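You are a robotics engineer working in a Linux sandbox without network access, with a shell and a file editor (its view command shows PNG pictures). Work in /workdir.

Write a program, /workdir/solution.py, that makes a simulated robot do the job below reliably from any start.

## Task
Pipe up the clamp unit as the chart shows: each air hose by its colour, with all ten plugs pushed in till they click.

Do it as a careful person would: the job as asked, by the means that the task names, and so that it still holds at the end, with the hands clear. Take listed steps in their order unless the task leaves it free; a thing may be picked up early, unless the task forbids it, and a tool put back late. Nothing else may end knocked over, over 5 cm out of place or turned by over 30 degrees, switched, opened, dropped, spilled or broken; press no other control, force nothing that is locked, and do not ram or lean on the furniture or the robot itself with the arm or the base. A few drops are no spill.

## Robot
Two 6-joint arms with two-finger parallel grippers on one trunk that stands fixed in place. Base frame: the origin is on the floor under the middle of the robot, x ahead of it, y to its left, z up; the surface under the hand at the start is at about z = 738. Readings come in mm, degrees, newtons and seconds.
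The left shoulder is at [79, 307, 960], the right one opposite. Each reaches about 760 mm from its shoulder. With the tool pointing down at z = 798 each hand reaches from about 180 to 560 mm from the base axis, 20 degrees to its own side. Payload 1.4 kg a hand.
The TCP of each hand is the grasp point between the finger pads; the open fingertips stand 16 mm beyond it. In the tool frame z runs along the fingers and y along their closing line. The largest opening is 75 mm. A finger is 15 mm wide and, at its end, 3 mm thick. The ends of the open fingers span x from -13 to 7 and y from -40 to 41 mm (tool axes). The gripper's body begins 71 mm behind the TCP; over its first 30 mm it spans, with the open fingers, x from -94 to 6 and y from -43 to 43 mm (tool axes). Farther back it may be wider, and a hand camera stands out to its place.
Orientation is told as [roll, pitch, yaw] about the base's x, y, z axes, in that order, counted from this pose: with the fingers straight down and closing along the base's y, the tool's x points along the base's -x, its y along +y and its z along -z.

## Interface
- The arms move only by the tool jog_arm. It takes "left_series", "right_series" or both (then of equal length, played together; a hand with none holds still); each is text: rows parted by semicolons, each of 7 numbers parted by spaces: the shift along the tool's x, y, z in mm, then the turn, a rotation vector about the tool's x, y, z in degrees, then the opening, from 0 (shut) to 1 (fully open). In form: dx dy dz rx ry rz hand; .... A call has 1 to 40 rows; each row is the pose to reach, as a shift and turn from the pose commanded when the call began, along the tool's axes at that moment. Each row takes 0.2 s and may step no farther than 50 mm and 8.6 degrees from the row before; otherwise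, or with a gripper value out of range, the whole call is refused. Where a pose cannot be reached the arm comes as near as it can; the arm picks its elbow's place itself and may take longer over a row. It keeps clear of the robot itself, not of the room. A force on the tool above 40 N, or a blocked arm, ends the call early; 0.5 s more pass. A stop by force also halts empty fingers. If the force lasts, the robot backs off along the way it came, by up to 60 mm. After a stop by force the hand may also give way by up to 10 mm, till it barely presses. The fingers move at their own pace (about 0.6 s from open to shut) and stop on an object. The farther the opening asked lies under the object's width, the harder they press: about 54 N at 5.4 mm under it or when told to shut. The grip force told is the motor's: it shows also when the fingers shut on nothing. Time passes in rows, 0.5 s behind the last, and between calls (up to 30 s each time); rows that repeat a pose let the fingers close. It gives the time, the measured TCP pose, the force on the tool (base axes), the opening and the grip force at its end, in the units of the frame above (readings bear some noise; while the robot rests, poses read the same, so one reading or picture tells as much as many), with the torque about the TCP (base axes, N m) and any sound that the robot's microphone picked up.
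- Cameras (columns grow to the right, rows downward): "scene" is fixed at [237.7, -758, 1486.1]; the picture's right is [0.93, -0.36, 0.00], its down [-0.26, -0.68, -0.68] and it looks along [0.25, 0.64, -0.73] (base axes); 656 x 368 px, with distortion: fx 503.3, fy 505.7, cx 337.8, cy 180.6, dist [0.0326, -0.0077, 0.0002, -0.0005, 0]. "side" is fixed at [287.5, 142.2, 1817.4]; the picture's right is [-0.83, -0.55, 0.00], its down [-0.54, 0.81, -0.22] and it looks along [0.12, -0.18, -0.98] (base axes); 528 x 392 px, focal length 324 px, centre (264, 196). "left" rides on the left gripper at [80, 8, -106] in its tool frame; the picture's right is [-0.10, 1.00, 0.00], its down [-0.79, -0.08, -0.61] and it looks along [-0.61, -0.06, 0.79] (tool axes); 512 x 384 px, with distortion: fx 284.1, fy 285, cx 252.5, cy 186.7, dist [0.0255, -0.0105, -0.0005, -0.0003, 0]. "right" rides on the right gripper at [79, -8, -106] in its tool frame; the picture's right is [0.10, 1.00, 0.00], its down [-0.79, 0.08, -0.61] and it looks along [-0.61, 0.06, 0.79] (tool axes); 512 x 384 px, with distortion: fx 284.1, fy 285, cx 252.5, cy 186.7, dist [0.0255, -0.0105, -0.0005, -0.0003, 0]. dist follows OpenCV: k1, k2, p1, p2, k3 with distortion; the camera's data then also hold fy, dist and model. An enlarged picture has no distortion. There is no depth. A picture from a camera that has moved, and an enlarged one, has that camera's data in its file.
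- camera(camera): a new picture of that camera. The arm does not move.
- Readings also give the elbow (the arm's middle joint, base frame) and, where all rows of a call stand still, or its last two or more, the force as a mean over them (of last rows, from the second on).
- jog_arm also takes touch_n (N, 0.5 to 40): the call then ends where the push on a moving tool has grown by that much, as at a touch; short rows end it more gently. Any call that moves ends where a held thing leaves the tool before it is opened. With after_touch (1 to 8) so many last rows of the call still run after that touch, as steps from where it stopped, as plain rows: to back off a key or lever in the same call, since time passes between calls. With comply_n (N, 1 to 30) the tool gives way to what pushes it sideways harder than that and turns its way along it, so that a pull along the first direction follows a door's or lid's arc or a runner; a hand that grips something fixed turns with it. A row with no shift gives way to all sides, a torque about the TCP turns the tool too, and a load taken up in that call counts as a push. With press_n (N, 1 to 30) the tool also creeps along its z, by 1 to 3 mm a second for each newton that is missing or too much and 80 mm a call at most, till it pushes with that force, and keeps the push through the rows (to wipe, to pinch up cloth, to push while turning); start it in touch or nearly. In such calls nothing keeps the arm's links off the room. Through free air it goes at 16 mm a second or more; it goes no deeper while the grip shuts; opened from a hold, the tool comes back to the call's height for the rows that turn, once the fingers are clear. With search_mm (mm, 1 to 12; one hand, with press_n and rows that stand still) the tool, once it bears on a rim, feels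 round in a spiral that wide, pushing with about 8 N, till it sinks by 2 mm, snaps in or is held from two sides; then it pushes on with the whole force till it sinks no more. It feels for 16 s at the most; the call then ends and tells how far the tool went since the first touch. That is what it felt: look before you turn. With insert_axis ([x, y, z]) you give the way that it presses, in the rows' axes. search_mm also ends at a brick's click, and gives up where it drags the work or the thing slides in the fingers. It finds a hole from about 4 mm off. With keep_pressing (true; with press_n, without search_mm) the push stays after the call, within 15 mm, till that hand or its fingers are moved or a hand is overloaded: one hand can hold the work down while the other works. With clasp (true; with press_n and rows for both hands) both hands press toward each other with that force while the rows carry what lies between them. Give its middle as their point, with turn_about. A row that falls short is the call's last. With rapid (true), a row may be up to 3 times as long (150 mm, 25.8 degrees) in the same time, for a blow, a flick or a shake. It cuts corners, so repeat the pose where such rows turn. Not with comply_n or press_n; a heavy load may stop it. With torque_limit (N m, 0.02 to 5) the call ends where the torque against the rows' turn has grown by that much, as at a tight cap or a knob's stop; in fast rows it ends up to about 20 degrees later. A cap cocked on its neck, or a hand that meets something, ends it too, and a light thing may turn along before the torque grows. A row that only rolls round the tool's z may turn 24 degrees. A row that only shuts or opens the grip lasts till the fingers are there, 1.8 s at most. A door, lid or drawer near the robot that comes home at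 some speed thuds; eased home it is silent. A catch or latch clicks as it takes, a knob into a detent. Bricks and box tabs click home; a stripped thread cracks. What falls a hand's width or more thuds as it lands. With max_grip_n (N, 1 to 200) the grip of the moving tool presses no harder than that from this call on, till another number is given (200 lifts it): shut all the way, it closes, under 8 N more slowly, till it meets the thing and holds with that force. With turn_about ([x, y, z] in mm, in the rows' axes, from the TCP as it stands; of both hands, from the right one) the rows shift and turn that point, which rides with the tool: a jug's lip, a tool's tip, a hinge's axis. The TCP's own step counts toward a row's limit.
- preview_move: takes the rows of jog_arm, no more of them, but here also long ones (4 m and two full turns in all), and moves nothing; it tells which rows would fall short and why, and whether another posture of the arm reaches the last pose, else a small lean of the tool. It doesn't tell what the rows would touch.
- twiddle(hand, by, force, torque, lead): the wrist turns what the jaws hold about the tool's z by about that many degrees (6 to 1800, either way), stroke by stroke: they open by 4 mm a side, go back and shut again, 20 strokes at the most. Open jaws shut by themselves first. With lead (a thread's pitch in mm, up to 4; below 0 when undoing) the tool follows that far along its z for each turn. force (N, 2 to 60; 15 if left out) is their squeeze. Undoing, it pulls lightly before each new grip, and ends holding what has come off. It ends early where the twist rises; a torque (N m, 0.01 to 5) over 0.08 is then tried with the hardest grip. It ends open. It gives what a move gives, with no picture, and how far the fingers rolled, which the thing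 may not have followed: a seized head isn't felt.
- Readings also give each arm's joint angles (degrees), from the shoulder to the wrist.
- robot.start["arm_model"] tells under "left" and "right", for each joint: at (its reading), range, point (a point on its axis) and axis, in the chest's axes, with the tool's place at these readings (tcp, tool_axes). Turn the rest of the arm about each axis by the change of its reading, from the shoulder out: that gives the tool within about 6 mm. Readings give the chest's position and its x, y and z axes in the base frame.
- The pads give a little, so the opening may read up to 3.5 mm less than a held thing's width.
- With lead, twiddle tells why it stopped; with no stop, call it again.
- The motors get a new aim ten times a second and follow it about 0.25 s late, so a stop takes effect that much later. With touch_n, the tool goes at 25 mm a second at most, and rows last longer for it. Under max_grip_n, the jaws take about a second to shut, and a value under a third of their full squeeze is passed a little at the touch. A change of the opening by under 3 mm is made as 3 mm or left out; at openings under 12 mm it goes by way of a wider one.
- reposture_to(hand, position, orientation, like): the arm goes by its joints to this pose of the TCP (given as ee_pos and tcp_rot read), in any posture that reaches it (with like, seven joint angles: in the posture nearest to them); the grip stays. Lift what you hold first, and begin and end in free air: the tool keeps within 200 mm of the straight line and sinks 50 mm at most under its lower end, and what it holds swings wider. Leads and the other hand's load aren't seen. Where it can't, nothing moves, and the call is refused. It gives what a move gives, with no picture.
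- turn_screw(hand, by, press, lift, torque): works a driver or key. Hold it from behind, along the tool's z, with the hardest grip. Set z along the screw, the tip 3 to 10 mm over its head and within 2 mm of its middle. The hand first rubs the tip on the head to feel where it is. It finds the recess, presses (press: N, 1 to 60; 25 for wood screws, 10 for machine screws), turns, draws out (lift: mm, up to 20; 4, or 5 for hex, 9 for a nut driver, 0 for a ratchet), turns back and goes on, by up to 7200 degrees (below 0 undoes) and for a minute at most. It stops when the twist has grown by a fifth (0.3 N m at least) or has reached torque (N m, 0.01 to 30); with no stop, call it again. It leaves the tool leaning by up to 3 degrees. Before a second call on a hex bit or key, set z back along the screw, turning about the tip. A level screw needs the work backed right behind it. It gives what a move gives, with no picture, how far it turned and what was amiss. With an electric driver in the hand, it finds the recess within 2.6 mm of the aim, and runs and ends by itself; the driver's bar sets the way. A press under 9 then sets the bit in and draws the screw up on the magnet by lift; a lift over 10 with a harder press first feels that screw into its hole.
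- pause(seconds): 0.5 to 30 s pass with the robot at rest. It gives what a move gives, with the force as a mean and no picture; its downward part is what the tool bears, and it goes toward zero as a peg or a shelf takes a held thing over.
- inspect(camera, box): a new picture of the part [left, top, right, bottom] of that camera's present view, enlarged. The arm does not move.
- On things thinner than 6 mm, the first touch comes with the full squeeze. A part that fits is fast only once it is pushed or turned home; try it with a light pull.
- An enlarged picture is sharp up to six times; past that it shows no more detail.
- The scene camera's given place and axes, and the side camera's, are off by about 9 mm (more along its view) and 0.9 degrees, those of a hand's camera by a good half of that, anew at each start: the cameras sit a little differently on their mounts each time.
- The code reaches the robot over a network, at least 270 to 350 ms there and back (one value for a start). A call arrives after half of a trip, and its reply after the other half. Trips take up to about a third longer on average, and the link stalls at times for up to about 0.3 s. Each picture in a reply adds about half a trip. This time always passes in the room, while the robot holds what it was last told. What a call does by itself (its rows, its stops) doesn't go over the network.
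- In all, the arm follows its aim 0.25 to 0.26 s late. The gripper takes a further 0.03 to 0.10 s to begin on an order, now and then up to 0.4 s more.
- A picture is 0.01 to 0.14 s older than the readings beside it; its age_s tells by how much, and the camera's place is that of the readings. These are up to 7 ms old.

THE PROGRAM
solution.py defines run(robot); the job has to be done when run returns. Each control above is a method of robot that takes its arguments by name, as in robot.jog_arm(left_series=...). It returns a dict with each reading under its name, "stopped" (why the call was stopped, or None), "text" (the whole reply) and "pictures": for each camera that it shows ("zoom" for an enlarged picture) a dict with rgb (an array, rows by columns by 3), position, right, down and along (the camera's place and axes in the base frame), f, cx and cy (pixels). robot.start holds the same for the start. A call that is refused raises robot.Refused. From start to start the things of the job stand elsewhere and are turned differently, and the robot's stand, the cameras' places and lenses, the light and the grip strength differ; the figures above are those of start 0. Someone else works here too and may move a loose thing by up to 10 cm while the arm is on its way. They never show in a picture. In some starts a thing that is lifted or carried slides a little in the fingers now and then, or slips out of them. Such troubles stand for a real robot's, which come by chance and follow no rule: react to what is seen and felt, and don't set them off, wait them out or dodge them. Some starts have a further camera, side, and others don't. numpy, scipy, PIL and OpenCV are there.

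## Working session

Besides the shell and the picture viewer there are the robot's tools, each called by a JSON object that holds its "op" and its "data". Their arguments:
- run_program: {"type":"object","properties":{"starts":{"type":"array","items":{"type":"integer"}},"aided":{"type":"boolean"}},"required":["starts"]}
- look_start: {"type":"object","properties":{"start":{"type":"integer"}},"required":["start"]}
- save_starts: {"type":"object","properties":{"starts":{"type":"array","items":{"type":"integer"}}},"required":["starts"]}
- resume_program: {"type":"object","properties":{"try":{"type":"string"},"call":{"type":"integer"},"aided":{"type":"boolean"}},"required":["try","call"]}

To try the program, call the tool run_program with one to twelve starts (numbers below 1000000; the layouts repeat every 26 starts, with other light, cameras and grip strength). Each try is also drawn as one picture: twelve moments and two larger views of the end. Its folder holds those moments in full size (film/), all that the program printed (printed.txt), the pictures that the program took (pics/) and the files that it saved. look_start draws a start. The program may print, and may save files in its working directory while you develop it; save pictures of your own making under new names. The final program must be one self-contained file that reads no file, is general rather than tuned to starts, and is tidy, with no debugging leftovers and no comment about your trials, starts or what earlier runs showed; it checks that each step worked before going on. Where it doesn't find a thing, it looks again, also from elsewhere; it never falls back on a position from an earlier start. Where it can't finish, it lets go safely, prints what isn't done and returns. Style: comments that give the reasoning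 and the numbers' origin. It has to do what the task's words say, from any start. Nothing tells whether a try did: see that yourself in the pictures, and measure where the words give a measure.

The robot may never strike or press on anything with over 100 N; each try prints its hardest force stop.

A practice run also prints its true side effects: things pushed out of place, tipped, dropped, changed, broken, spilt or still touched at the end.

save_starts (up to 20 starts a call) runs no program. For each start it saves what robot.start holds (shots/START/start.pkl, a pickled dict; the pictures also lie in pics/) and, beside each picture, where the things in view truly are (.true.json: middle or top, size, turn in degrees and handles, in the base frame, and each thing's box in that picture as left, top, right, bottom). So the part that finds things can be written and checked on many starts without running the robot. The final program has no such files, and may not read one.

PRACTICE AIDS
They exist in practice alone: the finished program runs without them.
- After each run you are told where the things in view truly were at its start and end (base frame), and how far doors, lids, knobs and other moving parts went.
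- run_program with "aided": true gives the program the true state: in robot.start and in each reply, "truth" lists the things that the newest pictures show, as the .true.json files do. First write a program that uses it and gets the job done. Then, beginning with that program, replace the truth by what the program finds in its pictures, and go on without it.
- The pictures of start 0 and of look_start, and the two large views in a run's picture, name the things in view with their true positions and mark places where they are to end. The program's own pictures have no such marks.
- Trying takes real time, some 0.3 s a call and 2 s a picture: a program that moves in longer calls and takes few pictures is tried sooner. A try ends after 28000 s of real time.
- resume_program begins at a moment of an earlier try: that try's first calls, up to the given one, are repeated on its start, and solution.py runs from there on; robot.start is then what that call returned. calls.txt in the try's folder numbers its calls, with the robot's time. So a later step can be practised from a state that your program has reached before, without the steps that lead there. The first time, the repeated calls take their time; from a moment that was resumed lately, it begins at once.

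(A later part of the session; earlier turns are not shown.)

```bash
cd /workdir; sed -n 273,640p src/h_job.py
```

```text
                    self.go(arm, q[k])
                    self.scan(arm, self.doubtful(colours), place, 330)
                    break

    # ----- Taking a plug -----

    def holds(self, colour, port):
        """The least cost of setting a plug into this port, and for each arm the holds, with what they cost beyond it."""
        later = 0 if self.anchor(colour) else self.landings(colour, port)[0]
        holds, costs = [ideal_hold(colour, slant) for slant in SLANTS], []
        for arm in self.workers:
            obstacles = self.obstacles(arm, seated_plug(colour, port))
            # A hose is best begun by an arm that can set its free end down near the other port.
            far = max(0, norm(port_top(CHART[colour][0]) - arm.model.shoulder()) - 520) * (not obstacles.anchor)
            costs.append([setting(obstacles, hold, port) + later + far / 3 + abs(slant - 56) / 2
                          for slant, hold in zip(SLANTS, holds)])
        least = min(np.min(costs), 2 * IMPOSSIBLE)
        return least, {arm: list(zip(holds, np.array(each) - least)) for arm, each in zip(self.workers, costs)}

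    def finished(self):
        return frozenset(colour for colour in CHART if set(CHART[colour]) <= self.seated)

    def open_port(self, colour):
        """The port into which this hose is to go next."""
        anchor = self.anchor(colour)
        return other_port(colour, anchor) if anchor else self.best_beginning(colour, self.finished())[1]

    def standing(self, colour):
        """Plugs that stand in a port without counting as home. No other end of their hose may be lifted."""
        return [plug for plug in self.loose[colour] if port_of(plug)]

    def grasps(self, colour, port=None):
        port = port or self.open_port(colour)
        for arm, holds in self.holds(colour, port)[1].items():
            for plug in self.standing(colour) or self.loose[colour]:
                yield Grasp(self.obstacles(arm, plug), plug, holds, port)

    def rests(self, colour):
        """Empty ports in which the free end of a begun hose can wait, unlatched, for the other arm; with their costs."""
        anchor, port = self.anchor(colour), self.open_port(colour)
        spares = [name for name in PORTS if name not in self.seated | {port} and 60 < span(name, anchor) < 170]
        for spare in sorted(spares, key=lambda name: span(name, port))[:2]:
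            then = copy.copy(self)
            then.loose, then.curves = {**self.loose, colour: [seated_plug(colour, spare)]}, dict(self.curves)
            then.bend(colour)
            cost = self.holds(colour, spare)[0] + min(grasp.cost for grasp in then.grasps(colour))
            if cost < IMPOSSIBLE:
                yield spare, cost

    def handovers(self, colour):
        for spare, cost in self.rests(colour):
            for grasp in self.grasps(colour, spare):
                grasp.cost += cost
                yield grasp

    def lanes(self, colour, port):
        """The least cost of this port; places and axes for its plug; the costs of lying there and of going on."""
        least, holds = self.holds(colour, port)
        surroundings = [self.obstacles(arm, seated_plug(colour, port)).without_own() for arm in self.workers]
        places, axes, crowded = lanes(surroundings[0])
        # A free end springs up to 20 degrees out of the direction in which it is laid.
        costs = [[ease_of_taking(each, holds[each.arm], port, places, axes @ turn(spring * UP), crowded)
                  for each in surroundings] for spring in ((0, 18, -18) if self.anchor(colour) else (0,))]
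        costs = np.min(costs, 1).clip(0, IMPOSSIBLE).mean(0)
        if self.anchor(colour) and port in CHART[colour] and (costs - crowded).min() > HANDING_OVER:
            for spare, cost in self.rests(colour):
                costs = np.minimum(costs, self.lanes(colour, spare)[-1] + cost + HANDING_OVER)
        return least, places, axes, crowded, costs

    def once_begun(self, colour, port):
        """The job as it will stand with the first plug of this hose in this port."""
        then = copy.copy(self)
        then.seated, then.loose = self.seated | {port}, {**self.loose, colour: []}
        return then

    def once_done(self, colours):
        """The job with these hoses fitted and no others about."""
        then = copy.copy(self)
        then.seated = {port for colour in colours for port in CHART[colour]}
        then.loose = {colour: [] for colour in CHART}
        then.curves = {colour: hose_curve(*then.ends(colour)) for colour in colours}
        return then

    def landings(self, colour, port):
        """For a hose begun from each of this port's SIDES: the cost of finishing it, and the best way for its free end."""
        least, places, _, crowded, costs = self.once_begun(colour, port).lanes(colour, other_port(colour, port))
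        ways = unit((places - port_top(port)) * [1, 1, 0])
        detour = angle_between(ways, port_top(other_port(colour, port)) - port_top(port))
        # The end comes down some 10 degrees off the aim. From a bad lane it can be shifted, from beyond them all hardly.
        shifted = crowded + 120 + (costs + 2 * angle_between(ways[:, None], ways)).min(1)
        costs = np.pad(np.minimum(costs, shifted), 6, constant_values=costs.min() + 400)
        costs = blur(costs, 2).ravel()[6:-6] + detour / 3
        # The hose runs between the fingers, which turn it at least 120 degrees away from the hand.
        costs = costs + np.maximum(0, 120 - angle_between(SIDES[:, None], ways)) ** 2 / 5
        return least + costs.min(1), ways[costs.argmin(1)]

    def targets(self, colour, aside=False):
        """Places, axes and costs for laying down a held plug: so that the hose is easy to take, or else just aside."""
        _, places, axes, crowded, costs = self.lanes(colour, self.open_port(colour))
        costs = np.minimum(costs, crowded + places[:, 0] / 4 + (100 + costs / 4) * (not aside)) + 2 * crowded * aside
        best = np.argsort(costs)[:200]
        places, axes, costs = places[best], axes[best], costs[best]
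        if self.anchor(colour):
            return places, axes, costs
        # Either end may be the one that is easy to take, but the end that is not held comes to lie less exactly.
        return np.r_[places, places + SPAN * axes], np.r_[axes, -axes], np.r_[costs, costs + 30]

    def shifts(self, colour, aside=False):
        """Ways to lay the hose down afresh. A begun hose curves away from its plug, so it is taken nearer to that."""
        targets = self.targets(colour, aside)
        pinches = HOSE_PINCHES[:3] + PLUG_PINCHES if self.anchor(colour) else HOSE_PINCHES + PLUG_PINCHES[:1]
        for family in (pinches, BACK_PINCHES):
            shifts = [Shift(self.obstacles(arm, plug), plug, family, targets)
                      for arm in self.workers for plug in self.loose[colour]]
            yield from shifts
            if min(shift.cost for shift in shifts) < targets[2].min() + 50:
                break

    def rakes(self, colour):
        if len(self.loose[colour]) == 2:
            others = [self.curves[each] for each in CHART if each != colour and len(self.loose[each]) == 2]
            yield from (Rake(self.obstacles(arm, self.loose[colour][0]).without_own(), colour, self.curves[colour], others) for arm in self.workers)

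    def options(self, colour):
        """Kinds of step that get on with this hose: for each a cost, and the steps, which are planned only if need be."""
        def shifting(each):
            return (30 if self.anchor(each) else 60) + 120 * len(self.burdens[each]) + 60 * self.tries[Shift, each]

        if self.anchor(colour) and not self.standing(colour):
            yield 600 - 70 * (self.tries[Shift, colour] + self.tries[Grasp, colour]), [Restart(colour)]
            yield HANDING_OVER + 30 * self.tries[Grasp, colour], self.handovers(colour)
        if self.loose[colour]:
            yield 250 * len(self.burdens[colour]), self.grasps(colour)
        if self.loose[colour] and not self.standing(colour):
            yield shifting(colour), self.shifts(colour)
            yield shifting(colour) + 90 + 60 * self.tries[Rake, colour], self.rakes(colour)
        for upper in self.burdens[colour]:
            yield shifting(upper) + 20, self.shifts(upper, aside=True)

    @functools.cache
    def beginning(self, colour, port, done):
        """The least cost of fitting this hose next after those that are done, beginning at this port."""
        return self.once_done(done).holds(colour, port)[0]

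    @functools.cache
    def picking(self, colour, port):
        """The least cost of taking a lying hose, wherever it is laid, with an arm that can begin it at this port."""
        return self.once_done(()).lanes(colour, port)[-1].min()

    def best_beginning(self, colour, done):
        """Its cost and port. That is the manifold's if possible, for from there the free end rests within easy reach."""
        back, front = CHART[colour]
        options = [(self.beginning(colour, front, done) + 150 * self.restarts[front], front)]
        if options[0][0] > 200:
            cost = self.beginning(colour, back, done) + 150 * self.restarts[back]
            options.append((cost + 100 + self.picking(colour, back), back))
        return min(options)

    @functools.cache
    def fetching(self, colour, done):
        """A cost for getting at this hose where it lies, past the arches of those that are done."""
        others = frozenset(CHART) - {colour}
        if len(self.loose[colour]) < 2 or done != others and self.fetching(colour, others) == 0:
            return 0
        then, cost = self.once_done(done), IMPOSSIBLE
        for pinches, arm, plug in itertools.product((HOSE_PINCHES, BACK_PINCHES), self.workers, self.loose[colour]):
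            cost = min(cost, pinching(then.obstacles(arm), plug, pinches).cost)
            if cost < 50:
                return 0
        return min(cost, *(150 + Rake(then.obstacles(arm), colour, self.curves[colour], []).cost for arm in self.workers))

    def crowding(self, colour, done):
        """The least cost of getting at all the hoses and open ports, if this hose comes next after those that are done."""
        rest = [self.crowding(each, done | {colour}) for each in CHART if each not in done | {colour}]
        return self.best_beginning(colour, done)[0] + self.fetching(colour, done) / 2 + min(rest, default=0)

    def choose(self):
        """The cheapest next step. A begun hose is finished first; a new one should not wall in other ports."""
        done = self.finished()
        ranks = {colour: 0 if self.anchor(colour) or self.standing(colour) else 500 + 3 * self.crowding(colour, done)
                 for colour in CHART if colour not in done}
        kinds = [(rank + cost, steps) for colour, rank in ranks.items() for cost, steps in self.options(colour)]
        least, best = np.inf, None
        for cost, steps in sorted(kinds, key=lambda kind: kind[0]):
            for step in steps if cost < least else ():
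                if step.cost < IMPOSSIBLE and cost + step.cost < least:
                    least, best = cost + step.cost, step
        return best

    def fetch(self, rake):
        arm = rake.arm
        self.park(self.arms[arm is self.arms[0]])
        arm.opening = 0
        self.go(arm, rake.q[0])
        # Some 2 N keep the fingertips on the table, however the soft arm hangs.
        stroke = rake.q[1:-1] + push_lead(arm, rake.q[1:-1], GRIP_POINT, -2 * UP)
        if not (arm.move(stroke[:1], 0.2) and arm.move([*stroke[1:], rake.q[-1]], 0.25)):
            raise Trouble("the %s arm was stopped while it drew the %s hose" % (arm.side, rake.colour))

    def look_closely(self, arm, plug):
        """Measure a loose plug anew with the hand's camera. If it is gone, look round for it."""
        found = self.measure(arm, plug)
        if found.score < 0.48:
            if not port_of(plug):
                self.loose[plug.colour].remove(plug)
                self.scan(arm, [plug.colour], plug.p, 260)
                self.bend(plug.colour)
            raise Trouble("the %s plug is not seen where it was" % plug.colour)
        moved = norm(found.at(HOSE_END) - plug.at(HOSE_END)) > 15
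        plug.p, plug.R, plug.score = found.p, found.R, found.score
        if moved or self.anchor(plug.colour):
            self.bend(plug.colour)

    def approach(self, grasp):
        """Bring the open hand near the plug. Gives the grasp as planned anew from there."""
        arm, plug = grasp.arm, grasp.plug
        self.park(self.arms[arm is self.arms[0]])
        arm.opening = grasp.opening
        for _ in range(3):
            self.go(arm, grasp.above)
            self.look_closely(arm, plug)
            grasp = Grasp(self.obstacles(arm, plug), plug, grasp.holds, grasp.port, arm.q)
            if grasp.cost > IMPOSSIBLE:
                raise Trouble("the %s plug cannot be taken as it lies" % plug.colour)
            arm.opening = grasp.opening
            if abs(grasp.above - arm.q).max() < 12 and arm.distance(grasp.above) < 14:
                break
        arm.move([grasp.q + 0.4 * (grasp.above - grasp.q)], 0.15)
        return grasp

    def take(self, grasp):
        """Steer the fingers round the plug, or round the hose behind it, by eye, and shut them."""
        arm, plug, axes = grasp.arm, grasp.plug, grasp.arm.model.tool(grasp.q)[1]
        pinch = grip_height(grasp.hold) > NECK
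        # The depth between the pads matters most; across them, the fingers centre the plug.
        gauges = block_diag((axes @ grasp.hold.R).T / np.c_[[1.5, 3, 2 if grasp.port else 4]], np.eye(3) / 3)
        for tries in range(8):
            self.look_closely(arm, plug)
            p, R = arm.pose()
            if lies_flat(plug):
                plug.R = frame_round(plug.axis * [1, 1, 0], plug.R[:, 0])
            spot = (plug.at(grip_height(grasp.hold)) - p) @ R
            miss = np.r_[R @ (spot - grasp.spot), turn_vector(axes @ R.T)]
            flees = norm(plug.p - grasp.place) > 12                     # the hand pushes it along: now or never
            if abs(gauges[:3] @ miss).max() < (3 if flees else 1 + tries / 4):
                break
            if flees or norm(miss[:3]) > 35 or tries == 7:
                raise Trouble("the fingers do not get round the %s plug" % plug.colour)
            if abs(spot[1]) > 6.5 or tries == 3:    # a finger would come down on it or sticks: line up from outside
                miss[:3] += 14 * way_out(axes)
            arm.steer(grasp.spot, miss, gauges)
        # Fingers that stand on the table have to follow it down as they shut. A hose is not to be crushed.
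        lead = push_lead(arm, arm.q, GRIP_POINT, -1.5 * UP) * (grasp.grounded or pinch and lies_flat(plug))
        arm.grip(0, lead, max_grip_n=20 if pinch else 200)
        self.held = grasp.hold
        if pinch and arm.width < 1.5:
            raise Trouble("the fingers have missed the %s hose" % plug.colour)
        if not pinch:
            self.check_hold(arm)

    def peeling(self, arm, q):
        """Postures on the arc that lifts a hose from q on, until it hangs free or, if begun, passes over the arches."""
        obstacles = self.obstacles(arm)
        p, R = arm.model.tool(q)
        along = R @ self.held.axis * [1, 1, 0]
        if self.anchor(self.held.colour):
            return [obstacles.nearly(p + on * along + up * UP, R, self.strain) for on, up in ((10, 50), (100, 140))]
        tip = np.zeros(3)
        if norm(along) < 0.3:                       # from an upright plug the hose might fall on the hand or the unit
            along, tip = heading(0), 55 * unit(np.cross(UP, R[:, 2]))
        return [obstacles.nearly(p + on * along + up * UP, turn(share * tip) @ R)
                for on, up, share in ((5, 80, 0), (45, 190, 0.5), (110, 300, 1))]

    def lay_down(self, arm, q):
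        """Bring the held end of a hose down to this posture, so that the hose comes to lie straight."""
        held, way = self.held, self.peeling(arm, q)[::-1]
        self.go(arm, way[0], plug_balls(held), self.strain, 0.4)
        if not arm.move([*way[1:], q], 0.3) or arm.pose()[0][2] > arm.model.tool(q)[0][2] + 30:
            raise Trouble("the %s hose could not be laid down" % held.colour)
        plug = held.out_of(*arm.pose())
        self.loose[held.colour] = [Plug(held.colour, plug.p, plug.R)]

    def put_down(self, grasp, targets):
        """Lay the hose in hand at the best of the targets that the arm gets to, or else back where it was taken."""
        arm = grasp.arm
        for _ in range(3):
            cost, q = laying(self.obstacles(arm, grasp.plug), grasp, self.held, *targets)
            if cost > IMPOSSIBLE:
                break
            try:
                return self.lay_down(arm, q)
            except Caught:
                raise
            except Trouble as trouble:
                print(trouble)
                plug = self.held.out_of(*arm.model.tool(q))
                self.setbacks += 2 * [(arm, plug.p, plug.R[:, 0])]
        return self.lay_down(arm, grasp.q + 0.1 * (grasp.above - grasp.q))

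    def pull_out(self, arm):
        """Draw the held plug out of the port in which it may stand, no harder than it takes."""
        if port_of(self.held.out_of(*arm.pose())):
            self.lift(arm, 50)
        for k, force in enumerate(range(10, 35, 4)):
            if not port_of(self.held.out_of(*arm.pose())):
                return
            self.press(arm, -force, 0.4 * (-1) ** k)
        self.press(arm, 0)
        raise Caught("the %s plug sticks in its port" % self.held.colour)

    def raise_hose(self, arm, high):
        """Lift what has been taken: a little, or clear of all other hoses."""
        colour = self.held.colour
        self.pull_out(arm)
        self.loose[colour] = []
        self.bend(colour)
        way = self.peeling(arm, arm.q)
        for part in (way[:1], way[1:])[:1 + high]:  # held fast, the hand pulls with a newton for some 6 mm
            if not arm.move(part, 0.3) or arm.distance(part[-1]) > 33:
                raise Caught("the %s hose does not come up" % colour)
        if arm.width < 1.5:
            raise Trouble("the fingers have lost the %s hose" % colour)

    def strain(self, places, axes):
        """A cost for tool poses on the way, which keeps a begun hose slack and a hanging one clear of the unit."""
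        hold = self.held
        plugs, directions, anchor = places + axes @ hold.p, axes @ hold.axis, self.anchor(hold.colour)
        cost = 30 * np.minimum(0, directions[..., 2]) ** 2
        if anchor:
            way = seated_plug(hold.colour, anchor).at(HOSE_END + 30) - plugs - (HOSE_END + 30) * directions
            apart = angle_between(np.cross(directions, -axes[..., 2]), np.cross(directions, way))
            return cost + np.maximum(0, norm(way) - 180) ** 2 / 50 + np.maximum(0, berth(hold) + 15 - apart) ** 2 / 50
        end = plugs + hanging_end(directions)       # from an upright plug it might swing round to any side
        over = np.maximum(0, UNIT_EDGE - end[..., 0])
        return (cost + np.maximum(0, 25 - angle_between(directions, UP)) / 2
                + (over ** 2 + np.maximum(0, 10 + np.minimum(over, 70) - end[..., 2]) ** 2) / 500)

    def lifting(self, places, axes):
        """A cost for tool poses that take the weight off the hose's free end."""
        end = places + axes @ self.held.p + hanging_end(axes @ self.held.axis)
        return np.maximum(0, 100 + end[..., 2]) ** 2 / 300

    def lift(self, arm, height):
        p, R = arm.pose()
        q = arm.model.joints(p + height * UP, R)
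        if not in_range(q, 1):                      # at the end of its reach the shoulder alone has to do
            q = arm.q + np.eye(6)[1] * height / arm.sweeps(GRIP_POINT)[1, 2]
        arm.move([q], 0.25)

    def check_hold(self, arm, ahead=0.0):
        """Measure the plug in the fingers anew. Gives the picture, which also shows that many mm ahead of its tip."""
        def prior(p, axis):
            return np.concatenate([(p - held.p) / [4, 2, 4], (axis - held.axis) / [0.2, 0.04, 0.2]], -1)

        held = self.held
        if not 12 < arm.width < 19:
            raise Trouble("the fingers do not hold the %s plug: they are %.1f mm apart" % (held.colour, arm.width))
        view = arm.photo(held.out_of(*arm.pose()).at(-4 - ahead / 2), 48 + ahead)
        found = refit(view.moved(arm.model.camera_place, arm.model.camera_axes), held, prior)
        if found.score > min(0.55, max(0.4, held.score - 0.1)):         # else a hose hangs in front of the camera
            self.held = found
        return view

    # ----- Setting it in -----

    def choose_side(self, grasp, extra_cost):
        """Which of the SIDES of the port the hand is to lie on, for the plug as it is held."""
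        held, port = self.held, grasp.port
```

```bash
cd /workdir; sed -n 255,276p src/h_job.py; cat src/a_head.py src/e_arm.py
```

```text
    def search(self, colours):
        """Look for missing plugs with the hand cameras, from a new place each time."""
        used, known = [np.zeros(3)], [plug.at(150) * [1, 1, 0] for colour in self.missing(colours)
                                      for plug in self.ends(colour)]
        places = LOOKOUTS[np.argsort(norm(LOOKOUTS - [150, 0, 0] - known[0]))] if known else LOOKOUTS
        for place in [*places, *places[:3]]:
            if not self.missing(colours):
                break
            for arm in sorted(self.workers, key=lambda arm: norm(arm.model.shoulder() - place)):
                self.park(self.arms[arm is self.arms[0]])
                q, sight = viewpoints(self.obstacles(arm), place, (300, 380))
                if len(q):
                    eyes = arm.model.camera(q)[0]
                    repeat = np.maximum(0, 200 - norm(eyes[:, None] - used).min(1))
                    k = (abs(angle_between(sight, -UP) - 30) + 0.2 * abs(q - arm.q).max(1) + 0.4 * repeat).argmin()
                    used.append(eyes[k])
                    arm.opening = 0
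                    self.go(arm, q[k])
                    self.scan(arm, self.doubtful(colours), place, 330)
                    break

"""Pipe up the clamp unit: five air hoses, ten push-in plugs.

Each arm first calibrates its joints and its hand camera against the labels and
port holes of the unit. All further work is done in the unit's own frame. A plug
is taken from the side, so that the hand camera sees its nipple in profile; it is
measured in the fingers, set into its port by eye and pushed until it snaps in.

Lengths are in mm, angles in degrees and forces in N, unless a comment says otherwise.
"""
import collections
import contextlib
import copy
import functools
import itertools

import cv2
import numpy as np
from scipy.linalg import block_diag
from scipy.optimize import least_squares
from scipy.spatial.transform import Rotation

# ---------------------------------------------------------------------------
# The unit. Its frame has the origin on the table under port P, x away from the
# robot, y to the left and z up. The sizes were measured by photogrammetry.
# ---------------------------------------------------------------------------
PORTS = {"1": (0, 92), "2": (0, 46), "P": (0, 0), "3": (0, -46), "4": (0, -92),
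         "CLAMP A": (75, 235), "CLAMP B": (75, 135), "OUT": (87, 35),
         "FEED A": (75, -135), "FEED B": (75, -235)}
PORT_TOP, BLOCK_TOP, PLATE_TOP = 38.3, 25.1, 4.1
UNIT_EDGE = 135.0               # the x beyond which a plug is well clear of the unit
KNOB = (82, -36, 35.6)

# What the chart says, the port of the back row first.
CHART = {"black": ("OUT", "P"), "red": ("CLAMP B", "2"), "blue": ("CLAMP A", "1"),
         "yellow": ("FEED A", "3"), "green": ("FEED B", "4")}

# White labels: centre, then half the size along x and y.
LABELS = ([((-27, y, BLOCK_TOP), (8.5, 8)) for y in (92, 46, 0, -46, -92)]
          + [((52.5, y, BLOCK_TOP), (8.5, 8)) for y in (235, 135, -135, -235)]
          + [((64.5, 35, BLOCK_TOP), (8.5, 15))]
          + [((17, y, PLATE_TOP), (10, 35)) for y in (195, -195)])
HOLE_RADIUS = 4.3
MARKS = np.array([centre for centre, _ in LABELS] + [(*place, PORT_TOP) for place in PORTS.values()])

UP = np.array([0.0, 0.0, 1.0])


def port_top(name):
    return np.array([*PORTS[name], PORT_TOP])


def span(port, other):
    return np.linalg.norm(port_top(port) - port_top(other))


def other_port(colour, port):
    return CHART[colour][port == CHART[colour][0]]


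# ---------------------------------------------------------------------------
# Small geometry. Everything takes stacks of vectors or matrices as well.
# ---------------------------------------------------------------------------
def norm(v):
    return np.linalg.norm(v, axis=-1)


def unit(v):
    v = np.asarray(v, float)
    return v / np.maximum(norm(v), 1e-9)[..., None]


def apply(R, v):
    return np.einsum("...ij,...j->...i", R, v)


def turn(vector):
    """Rotation matrix of a rotation vector in degrees."""
    vector = np.asarray(vector, float)
    flat = Rotation.from_rotvec(vector.reshape(-1, 3), degrees=True).as_matrix()
    return flat.reshape(vector.shape + (3,))


def turn_vector(R):
    return Rotation.from_matrix(R).as_rotvec(degrees=True)


def about(axis, angle):
    """Rotation matrix about the coordinate axis 0, 1 or 2; the angle is in radians."""
    c, s = np.cos(angle), np.sin(angle)
    i, j = (axis + 1) % 3, (axis + 2) % 3
    R = np.zeros(np.shape(angle) + (3, 3))
    R[..., axis, axis] = 1
    R[..., i, i], R[..., i, j], R[..., j, i], R[..., j, j] = c, -s, s, c
    return R


def angle_between(a, b):
    return np.degrees(np.arccos(np.clip(np.sum(unit(a) * unit(b), -1), -1, 1)))


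def bearing(directions, reference):
    """The angle from the reference to each direction as seen from above, between -180 and 180."""
    return np.degrees(np.arctan2(np.cross(reference, directions)[..., 2], (reference * directions)[..., :2].sum(-1)))


def grid(*axes):
    """All combinations of the given values, one flat array for each axis."""
    return [a.ravel().astype(float) for a in np.meshgrid(*axes, indexing="ij")]


# ---------------------------------------------------------------------------
# An arm: its calibration and its motion.
# ---------------------------------------------------------------------------
class Trouble(Exception):
    """A step did not work out; the caller looks again and tries another way."""


class Caught(Trouble):
    """The hand is held fast or has run into something: it had better let go than try again."""


class Calibration:
    """Ties an arm's joint readings and its camera to the unit's frame.

    The spreads and the droop below come from one common fit to many such calibrations."""

    # What is fitted, each with its spread: the unit's place and turn, the joints' zeros,
    # and the camera's shift and turn on its mount.
    SPREAD = np.r_[300, 300, 15, 0.3, 0.25, 60, 0.01, 0.2, 0.25, 2.2, 1.4, 1.8, 4.5, 4.5, 4.5, 0.3, 0.4, 0.1]
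    MIDDLE, LEAN = np.array([350.0, 0, 738]), turn([0, 1, 0])      # the table, as the readings have it
    DROOP_PER_TORQUE = np.array([0, 0.035, 0.025, 0.05, 0.25, 0])
    SLACK = np.array([0, 0.32, 0.06, 0.29, 0.08, 0])               # taken up by the arm's weight
    PLAY = np.array([0.19, 0.09, 0.12, 0.28, 0.3, 0.21])           # left to chance at each stop

    def __init__(self, sign, camera_place, camera_axes):
        self.sign, self.nominal = sign, (camera_place, camera_axes)
        self.sightings = []
        self.use(np.zeros(len(self.SPREAD)))

    def use(self, x):
        self.x = x
        self.origin, self.axes = self.MIDDLE + x[:3], self.LEAN @ turn([*x[3:5], 0]) @ turn(x[5] * UP)
        self.camera_place = self.nominal[0] + x[12:15]
        self.camera_axes = turn(x[15:18]) @ self.nominal[1]

    def place_unit(self, in_base, in_unit):
        """Set the unit's place roughly from one view that is posed in both frames."""
        axes = in_base.R @ in_unit.R.T
        sight = axes @ -in_unit.p
        origin = in_base.p + sight * (self.MIDDLE[2] - in_base.p[2]) / sight[2]
        self.use(np.r_[origin - self.MIDDLE, 0, 0, np.degrees(np.arctan2(axes[1, 0], axes[0, 0])), self.x[6:]])

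    def joint_error(self, q):
        torque = gravity_torque(self.sign, q)
        return self.x[6:12] + self.DROOP_PER_TORQUE * torque + self.SLACK * np.tanh(torque / 0.2)

    def to_unit(self, points):
        return (points - self.origin) @ self.axes

    def shoulder(self):
        return self.to_unit(BASE_AXIS * [1, self.sign, 1])

    def tool(self, q):
        p, R, _, _ = forward(self.sign, q + self.joint_error(q))
        return self.to_unit(p), self.axes.T @ R

    def camera(self, q):
        p, R = self.tool(q)
        return p + R @ self.camera_place, R @ self.camera_axes

    def joints(self, p, R):
        """The readings at which the tool truly has this pose."""
        q = inverse(self.sign, p @ self.axes.T + self.origin, self.axes @ R)
        return q - self.joint_error(q - self.x[6:12])

    def add(self, q, view, points, pixels):
        """Take in that these points of the unit were seen at these pixels, and fit anew."""
        # A mark is found to 0.15 pixels; the play of the joints moves all marks of a view together.
        nudged = np.array([view.moved(*self.camera(q + nudge)).project(points).ravel()
                           for nudge in [np.zeros(6), *np.diag(self.PLAY)]])
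        play = nudged[1:] - nudged[0]
        weight = np.linalg.inv(np.linalg.cholesky(0.15 ** 2 * np.eye(pixels.size) + play.T @ play))
        self.sightings.append((q, view, points, pixels, weight))
        self.fit()
        errors = [norm(miss).mean() for miss in self.misses()]
        if len(errors) > 4 and max(errors) > 8:     # play accounts for 4 pixels at most: the marks were mixed up
            del self.sightings[int(np.argmax(errors))]
            self.fit()

    def misses(self):
        cameras = self.camera(np.array([sighting[0] for sighting in self.sightings]))
        return [view.moved(p, R).project(marks) - seen
                for (_, view, marks, seen, _), p, R in zip(self.sightings, *cameras)]

    def fit(self):
        def residual(x):
            self.use(x)
            weighted = [sighting[-1] @ miss.ravel() for sighting, miss in zip(self.sightings, self.misses())]
            return np.concatenate([*weighted, x / self.SPREAD])

        x = least_squares(residual, self.x, x_scale=self.SPREAD, max_nfev=10).x
        self.use(least_squares(residual, x, x_scale=self.SPREAD, loss="soft_l1", f_scale=2.5, max_nfev=15).x)


# Measured on the arms: a joint's torque in N m for each degree that the command leads it, the
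# leads at which friction lets it turn backwards and forwards, and how exactly it then stops.
STIFFNESS = np.radians([80, 80, 80, 10, 10, 10])
LEADS = np.array([[-0.3, -1.65, -1.1, -0.95, -0.8, -0.7], [0.3, 1.2, 0.65, 1.05, 0.95, 0.7]])
SCATTER = np.array([0.1, 0.2, 0.25, 0.2, 0.15, 0.15])
MOST_LOAD = np.array([1.5, 1.5, 2, 5, 5, 3])        # the leads that hold out against some 5 N at the fingertips
RUN_UP = 0.8                                        # a joint that breaks loose jumps by about half of this
FULL_OPENING = 75.0


class Arm:
    """Drives one arm by joint angles and keeps track of the pose last commanded."""

    def __init__(self, robot, side, sounds):
        self.robot, self.side, self.sounds = robot, side, sounds
        self.sign = 1 if side == "right" else -1
        self.read(robot.start)
        self.camera = Camera(robot, side)
        p, R = forward(self.sign, self.q)[:2]
        self.model = Calibration(self.sign, (self.camera.p - p) @ R, R.T @ self.camera.R)
        self.opening = min(self.width, FULL_OPENING)
        self.leads = LEADS.copy()
        self.load = np.zeros(6)                     # further leads, against the pull of a hose in hand
        self.resync()

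    def read(self, reply):
        # The third joint angle is a dummy. The others are rounded, which the TCP's place makes up for.
        told = np.delete(np.array(reply[self.side + "_joint angles"], float), 2)
        rest = reply[self.side + "_ee_pos"] - forward(self.sign, told)[0]
        self.q = told + np.degrees(rest @ np.linalg.pinv(levers(self.sign, told, np.zeros(3)), 0.1))
        self.width = reply[self.side + "_grip_width"]
        self.force = np.array(reply[self.side + "_wrist_force"], float)
        self.sounds.update(sound for sound in ("snap", "pop") if sound in str(reply.get("heard")))

    def resync(self):
        """Rows count from the commanded pose, which is never told: so command the present one."""
        self.command = self.q.copy()
        p, R = forward(self.sign, self.command)[:2]
        angles = Rotation.from_matrix(R @ TOOL_DOWN).as_euler("xyz", degrees=True)
        try:
            self.read(self.robot.reposture_to(hand=self.side, position=p.tolist(), orientation=angles.tolist(),
                                              like=np.insert(self.command, 2, 0).tolist()))
        except self.robot.Refused:
            pass                                    # then the measured pose is the best guess

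    def pose(self):
        return self.model.tool(self.q)

    def distance(self, q):
        """How far the hand is from where it would be in this posture."""
        return norm(self.pose()[0] - self.model.tool(q)[0])

    def series(self, commands):
        p0, R0 = forward(self.sign, self.command)[:2]
        p, R = forward(self.sign, np.array(commands))[:2]
        rows = np.c_[(p - p0) @ R0, turn_vector(R0.T @ R), np.full(len(p), self.opening / FULL_OPENING)]
        return {self.side + "_series": "; ".join(" ".join("%.3f" % value for value in row) for row in rows)}

    def play(self, commands, **options):
        """Send one row for each set of joint angles. False if the robot cut them short."""
        for first in range(0, len(commands), 40):
            part = commands[first:first + 40]
            try:
                reply = self.robot.jog_arm(**self.series(part), **options)
            except self.robot.Refused:
                return False
            self.read(reply)
            self.command = part[-1]
            if reply["stopped"] or "out of reach" in reply["text"]:
                self.resync()
                return False
        return True

    def spaced(self, waypoints, pace=1.0):
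        """Rows through the waypoints, each within the 50 mm and 8.6 degrees that a row may take."""
        rows, last = [], self.command
        for q in waypoints:
            p, R = forward(self.sign, np.linspace(last, q, 11))[:2]
            steps = max(norm(np.diff(p, axis=0)).max() / 45,
                        norm(turn_vector(R[1:] @ R[:-1].transpose(0, 2, 1))).max() / 8)
            rows += list(np.linspace(last, q, int(10 * steps / pace) + 2)[1:])
            last = q
        return rows

    def lead(self, way=0.0):
        """The leads that turn the joints this way (-1 or 1), or leave them to their friction (0)."""
        return self.load + self.leads.mean(0) + way * (self.leads[1] - self.leads[0]) / 2

    def move(self, waypoints, pace=1.0):
        """Go through joint waypoints, and wait three rows for the joints to come to rest."""
        commands, last = [], self.q
        for q in waypoints:
            lead = self.lead(0.9 * np.clip((q - last) / 0.3, -1, 1))
            commands += [last + 0.05 * (q - last) + lead, q + lead]
            last = q
        done = self.play(self.spaced(commands, pace) + 3 * commands[-1:])
        if done and self.distance(last) > 20:       # held back, or the command is not where it is thought to be
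            self.resync()
        return done

    def creep(self, turns, free=True):
        """Turn some joints by a little. One that has less than RUN_UP to go first backs off upwards.

        Gives what each joint has fallen short by."""
        downwards = np.where(levers(self.sign, self.q, np.zeros(3))[:, 2] > 1, -1, 1)
        short = (abs(turns) < RUN_UP) & (turns != 0)
        way = np.where(short, downwards, np.sign(turns))
        goal = self.q + turns
        start = np.where(short, goal - way * RUN_UP, self.q)
        back = 2 * [start + self.lead(-way * short)]
        forth = list(np.linspace(start, goal, 4) + self.lead(way))
        if self.play(self.spaced(back + forth) + 3 * forth[-1:]) and free:
            self.leads += 0.4 * np.clip(goal - self.q, -0.5, 0.5) * [way < 0, way > 0]
            self.leads = np.clip(self.leads, LEADS - 0.6, LEADS + 0.6)
        return goal - self.q

    def sweeps(self, point):
        """For a degree of each joint: the shift of this point of the tool, then its turn, in the unit's frame."""
        axes = forward(self.sign, self.q)[3]
        return np.c_[np.radians(levers(self.sign, self.q, point)) @ self.model.axes, axes @ self.model.axes]

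    def steer(self, point, change, gauges):
        """Shift and turn the tool about a point of it, using those few joints that will leave the least error.

        Each row of gauges is a direction of change divided by the error that can be borne in it."""
        effect, wanted = self.sweeps(point) @ gauges.T, gauges @ change
        options = []
        for used in itertools.product((0, 1), repeat=6):
            part = effect * np.c_[list(used)]
            turns = np.linalg.solve(part @ part.T + 0.01 * np.eye(6), part @ wanted) * used
            error = np.sum((turns @ part - wanted) ** 2) + np.sum((SCATTER[:, None] * part) ** 2) + 0.01 * turns @ turns
            options.append((error, turns))
        return self.creep(min(options[1:], key=lambda option: option[0])[1])

    def grip(self, opening, lead=0.0, **options):
        self.opening = opening
        return self.play(self.spaced(5 * [self.q + lead + self.lead(np.clip(4 * lead, -1, 1))]), **options)

    def photo(self, target=None, span=None):
        self.camera.p, self.camera.R = self.model.camera(self.q)
        return self.camera.photo(target, span)
```

```bash
cd /workdir; grep -n "def find_port" -A42 src/d_plug.py; cd dev; cat ed.py; cat harness.py; cat s.sh
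```

```text
305:def find_port(view, expected):
306-    """The middle of a port's top, and how well it fits.
307-
308-    Calibration mostly puts it within 2 mm of its place, but the play of an outstretched arm can add 12."""
309-    def search(asides, ups, spread):
310-        def prior(p, axis):
311-            return np.concatenate([(p - expected) / spread, axis[..., :2] / 0.01], -1)
312-
313-        fits = [edge_fit(view, expected + aside * across + up * UP, np.eye(3), port_edges, prior, (1.5, 0.7))
314-                for aside, up in zip(*grid(asides, ups))]
315-        p, R, _ = max(fits, key=lambda fit: fit[2] - 0.007 * (norm(fit[0] - expected) / spread) ** 2)
316-        return edge_fit(view, p, R, port_edges, prior, (0.5, 0.4))[::2]
317-
318-    across, offsets = unit(np.cross(UP, view.p - expected)), np.arange(-15, 16, 2.5)
319-    near = search(offsets[5:-5], offsets[5:-5], 1.5)
320-    wide = near if near[1] > 0.6 else search(offsets, offsets[4:-4], 6.0)
321-    return wide if wide[1] > max(0.53, near[1] + 0.13) else near
322-
323-
import re,glob
def path(k):return glob.glob('/workdir/src/%s_*.py'%k)[0]
def sub(k,a,b):
    f=path(k);s=open(f).read();assert s.count(a)==1,(f,a,s.count(a));open(f,'w').write(s.replace(a,b))
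def fun(k,name,new):
    f=path(k);L=open(f).read().split('\n')
    I=[i for i,l in enumerate(L) if re.match(r' *(def|class) %s\b'%name,l)];assert len(I)==1,(name,I)
    i=I[0];ind=len(L[i])-len(L[i].lstrip());j=i+1
    while j<len(L) and (not L[j].strip() or len(L[j])-len(L[j].lstrip())>ind):j+=1
    k=j
    while not L[k-1].strip():k-=1
    L[i:(k if new.strip() else j)]=new.strip('\n').rstrip().split('\n') if new.strip() else []
    open(f,'w').write('\n'.join(L))
"""Wraps the robot: logs calls, pictures and truth for offline work."""
import pickle,time,traceback,sys,numpy as np,copy,cv2
import core
from core import *
from dog import dog
np.set_printoptions(precision=1,suppress=True,linewidth=200)
PH=[];CALLS=[];STATE={'t':0,'n':0,'truth':None,'tag':'','job':None}
LOG=open('trace.txt','w',buffering=1)
def log(*a):print('%3d %5.0f'%(STATE['n'],STATE['t']),*a,file=LOG)
def both(*a):log('##',*a)
core.print=both
class Wrap:
    def __init__(s,r):
        s.r=r;s.start=dict(r.start);s.Refused=r.Refused
        if STATE.get('noside'):s.start['pictures']={k:v for k,v in r.start['pictures'].items() if k!='side'}
    def __getattr__(s,n):
        f=getattr(s.r,n)
        def g(**k):
            if time.time()>STATE['end']:raise KeyboardInterrupt('time is up')
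            STATE['n']+=1
            try:o=f(**k)
            except s.r.Refused as e:both('  !REFUSED',n,str(e)[:200]);raise
            STATE['t']=o.get('time_s',STATE['t'])
            STATE['last']=o
            if o.get('pictures'):STATE['truth']=o.get('truth')
            x={a:b for a,b in o.items() if (a in('stopped','heard') or 'out of reach' in a) and b}
            if x:(log if x=={'heard':'snap'} else both)('  !call %d %s'%(STATE['n'],n),str(x)[:260])
            return o
        return g
def caller():
    f=sys._getframe(2);n=[]
    while f and len(n)<3:
        if f.f_code.co_filename.endswith('core.py') and f.f_code.co_name!='photo':n.append(f.f_code.co_name)
        f=f.f_back
    return '<'.join(n)
def hook(obj,name):
    def deco(g):
        f=getattr(obj,name)
        setattr(obj,name,lambda *a,**k:g(f,*a,**k))
    return deco
@hook(core.Camera,'photo')
def _(f,cam,*a,**k):
    v=f(cam,*a,**k);d=dict(view=View(None,v.f,v.centre,v.p,v.R),side=cam.name,truth=STATE['truth'],call=STATE['n'],t=STATE['t'],tag=STATE['tag'] or caller(),fits=[])
    for arm in STATE['job'].arms:
        if arm.side==cam.name:d.update(q=arm.q.copy(),cmd=arm.command.copy(),tool=arm.pose(),x=arm.model.x.copy(),width=arm.width,force=arm.force)
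    PH.append(d);return v
@hook(core.Job,'__init__')
def _(f,job,*a):STATE['job']=job;f(job,*a)
@hook(core,'fine_fit')
def _(f,view,plug,*a,**k):
    o=f(view,plug,*a,**k);PH[-1]['fits'].append(('plug',view.p,view.R,o.p.copy(),o.R.copy(),o.score,o.colour));return o
@hook(core,'find_port')
def _(f,view,e,*a):
    o=f(view,e,*a);PH[-1]['fits'].append(('port',view.p,view.R,o[0],np.eye(3),o[1],''));STATE['found']=o[1];return o
def tilt(p):return 'p%s tilt %.0f az %.0f s%.2f'%(p.p,angle_between(p.axis,UP),np.degrees(np.arctan2(-p.axis[1],-p.axis[0])),p.score)
@hook(core.Job,'check_hold')
def _(f,job,arm,*a):
    o=f(job,arm,*a);h=job.held;log('   hold #%d'%(len(PH)-1),(h.at(GRIP_HEIGHT)-GRIP_POINT)@frame_round(h.axis,-UP),'slant %.1f y %.1f s%.2f w%.1f'%(np.degrees(np.arctan2(-h.axis[0],-h.axis[2])),np.degrees(h.axis[1]),h.score,arm.width));return o
@hook(core.Job,'sight_port')
def _(f,job,arm,port,*a):
    o=f(job,arm,port,*a);p,R=arm.pose();w=job.held.out_of(p,R);m=o+w.at(TIP);B=frame_round(UP,R[:,2])
    log('   port',(m-port_top(port))@B,'f%.2f TIP'%STATE['found'],(w.at(TIP)-m)@B,'lean',np.degrees(w.axis@B)[:2],'F',arm.force@arm.model.axes@B);return o
@hook(core,'measure')
def _(f,view,*a,**k):
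    n=len(PH[-1]['fits']);o=f(view,*a,**k)
    if o:PH[-1]['fits'][n:]=[('plug',view.p,view.R,o.p.copy(),o.R.copy(),o.score,o.colour)]
    return o
@hook(core,'stands_high')
def _(f,view,plug):
    o=f(view,plug);x=max(PH[-1]['fits'],key=lambda x:x[5],default=None);x and log('   seat',plug.colour,o,[((x[3]-plug.p).round(1).tolist(),round(x[5],2))]);return o
@hook(core.Job,'go')
def _(f,job,arm,*a,**k):
    o=f(job,arm,*a,**k)
    if sys._getframe(2).f_code.co_name in('carry','land'):snap(job,'carry')
    return o
@hook(core.Job,'let_go')
def _(f,job,*a):
    snap(job,'letgo');return f(job,*a)
@hook(core.Job,'look_closely')
def _(f,job,arm,plug,*a):
    o=f(job,arm,plug,*a);log('   look #%d'%(len(PH)-1),tilt(plug),'in tool',(lambda h:(h.at(GRIP_HEIGHT)-GRIP_POINT)@frame_round(h.axis,-UP))(plug.into(*arm.pose())));return o
@hook(core.Arm,'play')
def _(f,arm,c,*a,**k):
    o=f(arm,c,*a,**k);CALLS.append(dict(n=STATE['n'],side=arm.side,cmd=np.array(c),q=arm.q.copy(),F=arm.force,tag=caller()))
    return o
@hook(core.Job,'press')
def _(f,job,arm,force,*a):
    o=f(job,arm,force,*a);w=job.held.out_of(*arm.pose());log('   press %.0f'%force,o,'F',arm.force,'tip z %.1f lean %.1f'%(w.at(TIP)[2]-PORT_TOP,angle_between(w.axis,UP)));return o
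@hook(core.Job,'take')
def _(f,job,*a):
    snap(job,'take');return f(job,*a)
@hook(core.Arm,'creep')
def _(f,arm,t,*a,**k):
    q=arm.q+t;o=f(arm,t,*a,**k);log('   creep',t,'err',arm.pose()[0]-arm.model.tool(q)[0]);return o
@hook(core.Arm,'move')
def _(f,arm,w,*a,**k):
    o=f(arm,w,*a,**k);log('   move',caller(),len(w),arm.side[0],arm.q.round(),arm.pose()[0].round(),'err',arm.pose()[0]-arm.model.tool(w[-1])[0]);return o
@hook(core.Job,'survey')
def _(f,job,cs,*a,**k):
    f(job,cs,*a,**k)
    for c in cs:log(' survey',c,[tilt(p) for p in job.loose[c]])
@hook(core.Job,'choose')
def _(f,job,*a):
    snap(job,'choose');STATE.setdefault('jobs',[]).append(freeze(job));o=f(job,*a);g=getattr(o,'grasp',o)
    hasattr(g,'q') and log(' choose cost %.0f/%.0f op %.0f'%(o.cost,g.cost,getattr(g,'opening',0)),getattr(g,'spot',''),g.q.reshape(-1,6)[:2][-1].round(),g.place.round(),getattr(g,'hold',None) and 'sl %.0f h %.0f'%(np.degrees(np.arctan2(-g.hold.axis[0],-g.hold.axis[2])),grip_height(g.hold)),{k:v for k,v in job.burdens.items() if v});return o
@hook(core.Job,'raise_hose')
def _(f,job,*a,**k):
    f(job,*a,**k);snap(job,'raised')
az=lambda v:np.degrees(np.arctan2(v[1],v[0]))
@hook(core.Job,'carry')
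def _(f,job,arm,port,side):
    o=f(job,arm,port,side);l=sys._getframe(2).f_locals.get('aim')
    log(' carried',port,'side %.0f'%az(side),l is not None and 'aim %.0f'%az(l));return o
@hook(core,'spot_end')
def _(f,view,c,port):
    o=f(view,c,port)
    if STATE['job'].held:log(' end seen',o and '%.0f'%az(o.p-port_top(port)),'#%d'%(len(PH)-1))
    return o
@hook(core.Job,'lay_down')
def _(f,job,arm,q):
    log(' lay',tilt(job.held.out_of(*arm.model.tool(q))));return f(job,arm,q)
def snap(job,tag):
    if job.watchers and STATE.get('film',1):STATE['tag']='film '+tag;job.watchers[0].photo(np.array([110,0,60.]),480);STATE['tag']=''
def freeze(job):
    d={k:copy.deepcopy(v) for k,v in job.__dict__.items() if k not in('robot','arms','watchers','workers','setbacks')};d['setbacks']=[]
    d['n']=STATE['n'];d['armstate']=[(a.side,a.q.copy(),a in getattr(job,'workers',[])) for a in job.arms];return d
def guard(robot,f,sec):
    dog(sec+150);STATE['end']=time.time()+sec;t0=time.process_time();t1=time.time();keep={}
    try:f(Wrap(robot),keep)
    except BaseException:both(traceback.format_exc()[-900:] if time.time()<STATE['end'] else 'TIME UP');print(traceback.format_exc()[-80:].strip())
    job=STATE['job']
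    for a in job.arms:
        keep[a.side]=a.model;a.model.sightings=[(s[0],None,*s[2:4]) for s in a.model.sightings]
    keep['jobs']=STATE.get('jobs',[])+[freeze(job)];keep['calls']=CALLS
    for p in PH:p['view'].rgb=None
    pickle.dump((PH,keep),open('log.pkl','wb'))
    print('seated %d sim %.0f cpu %.0f real %.0f pics %d'%(len(job.seated),STATE['t'],time.process_time()-t0,time.time()-t1,len(PH)))

def revive(robot,run,call):
    ph,K=pickle.load(open('/workdir/runs/%s/log.pkl'%run,'rb'))
    STATE['n']=call;robot.start.setdefault('pictures',{});job=core.Job(robot)
    d=[j for j in K['jobs'] if j['n']<=call+1][-1]
    job.__dict__.update({k:v for k,v in d.items() if k not in('sounds','n','armstate')})
    for a in job.arms:
        a.model=K[a.side]
        if a.width<20:a.opening=0
    job.workers=[a for a,x in zip(job.arms,d['armstate']) if x[2]]
    for name in('scene','side'):
        v=[p['view'] for p in ph if p['side']==name and 'pose_watchers' not in p['tag']]
        if v:c=core.Camera(robot,name);c.p,c.R=v[-1].p,v[-1].R;job.watchers.append(c)
    return job
#!/bin/bash
python3 sum.py "$1" | sed 's/shifting \([a-z]*\) hose with \(.\)[a-z]* arm/| shift \1:\2/g; s/no plug is found within reach/NOPLUG/g' | grep . | cut -c1-${2:-1100}
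```

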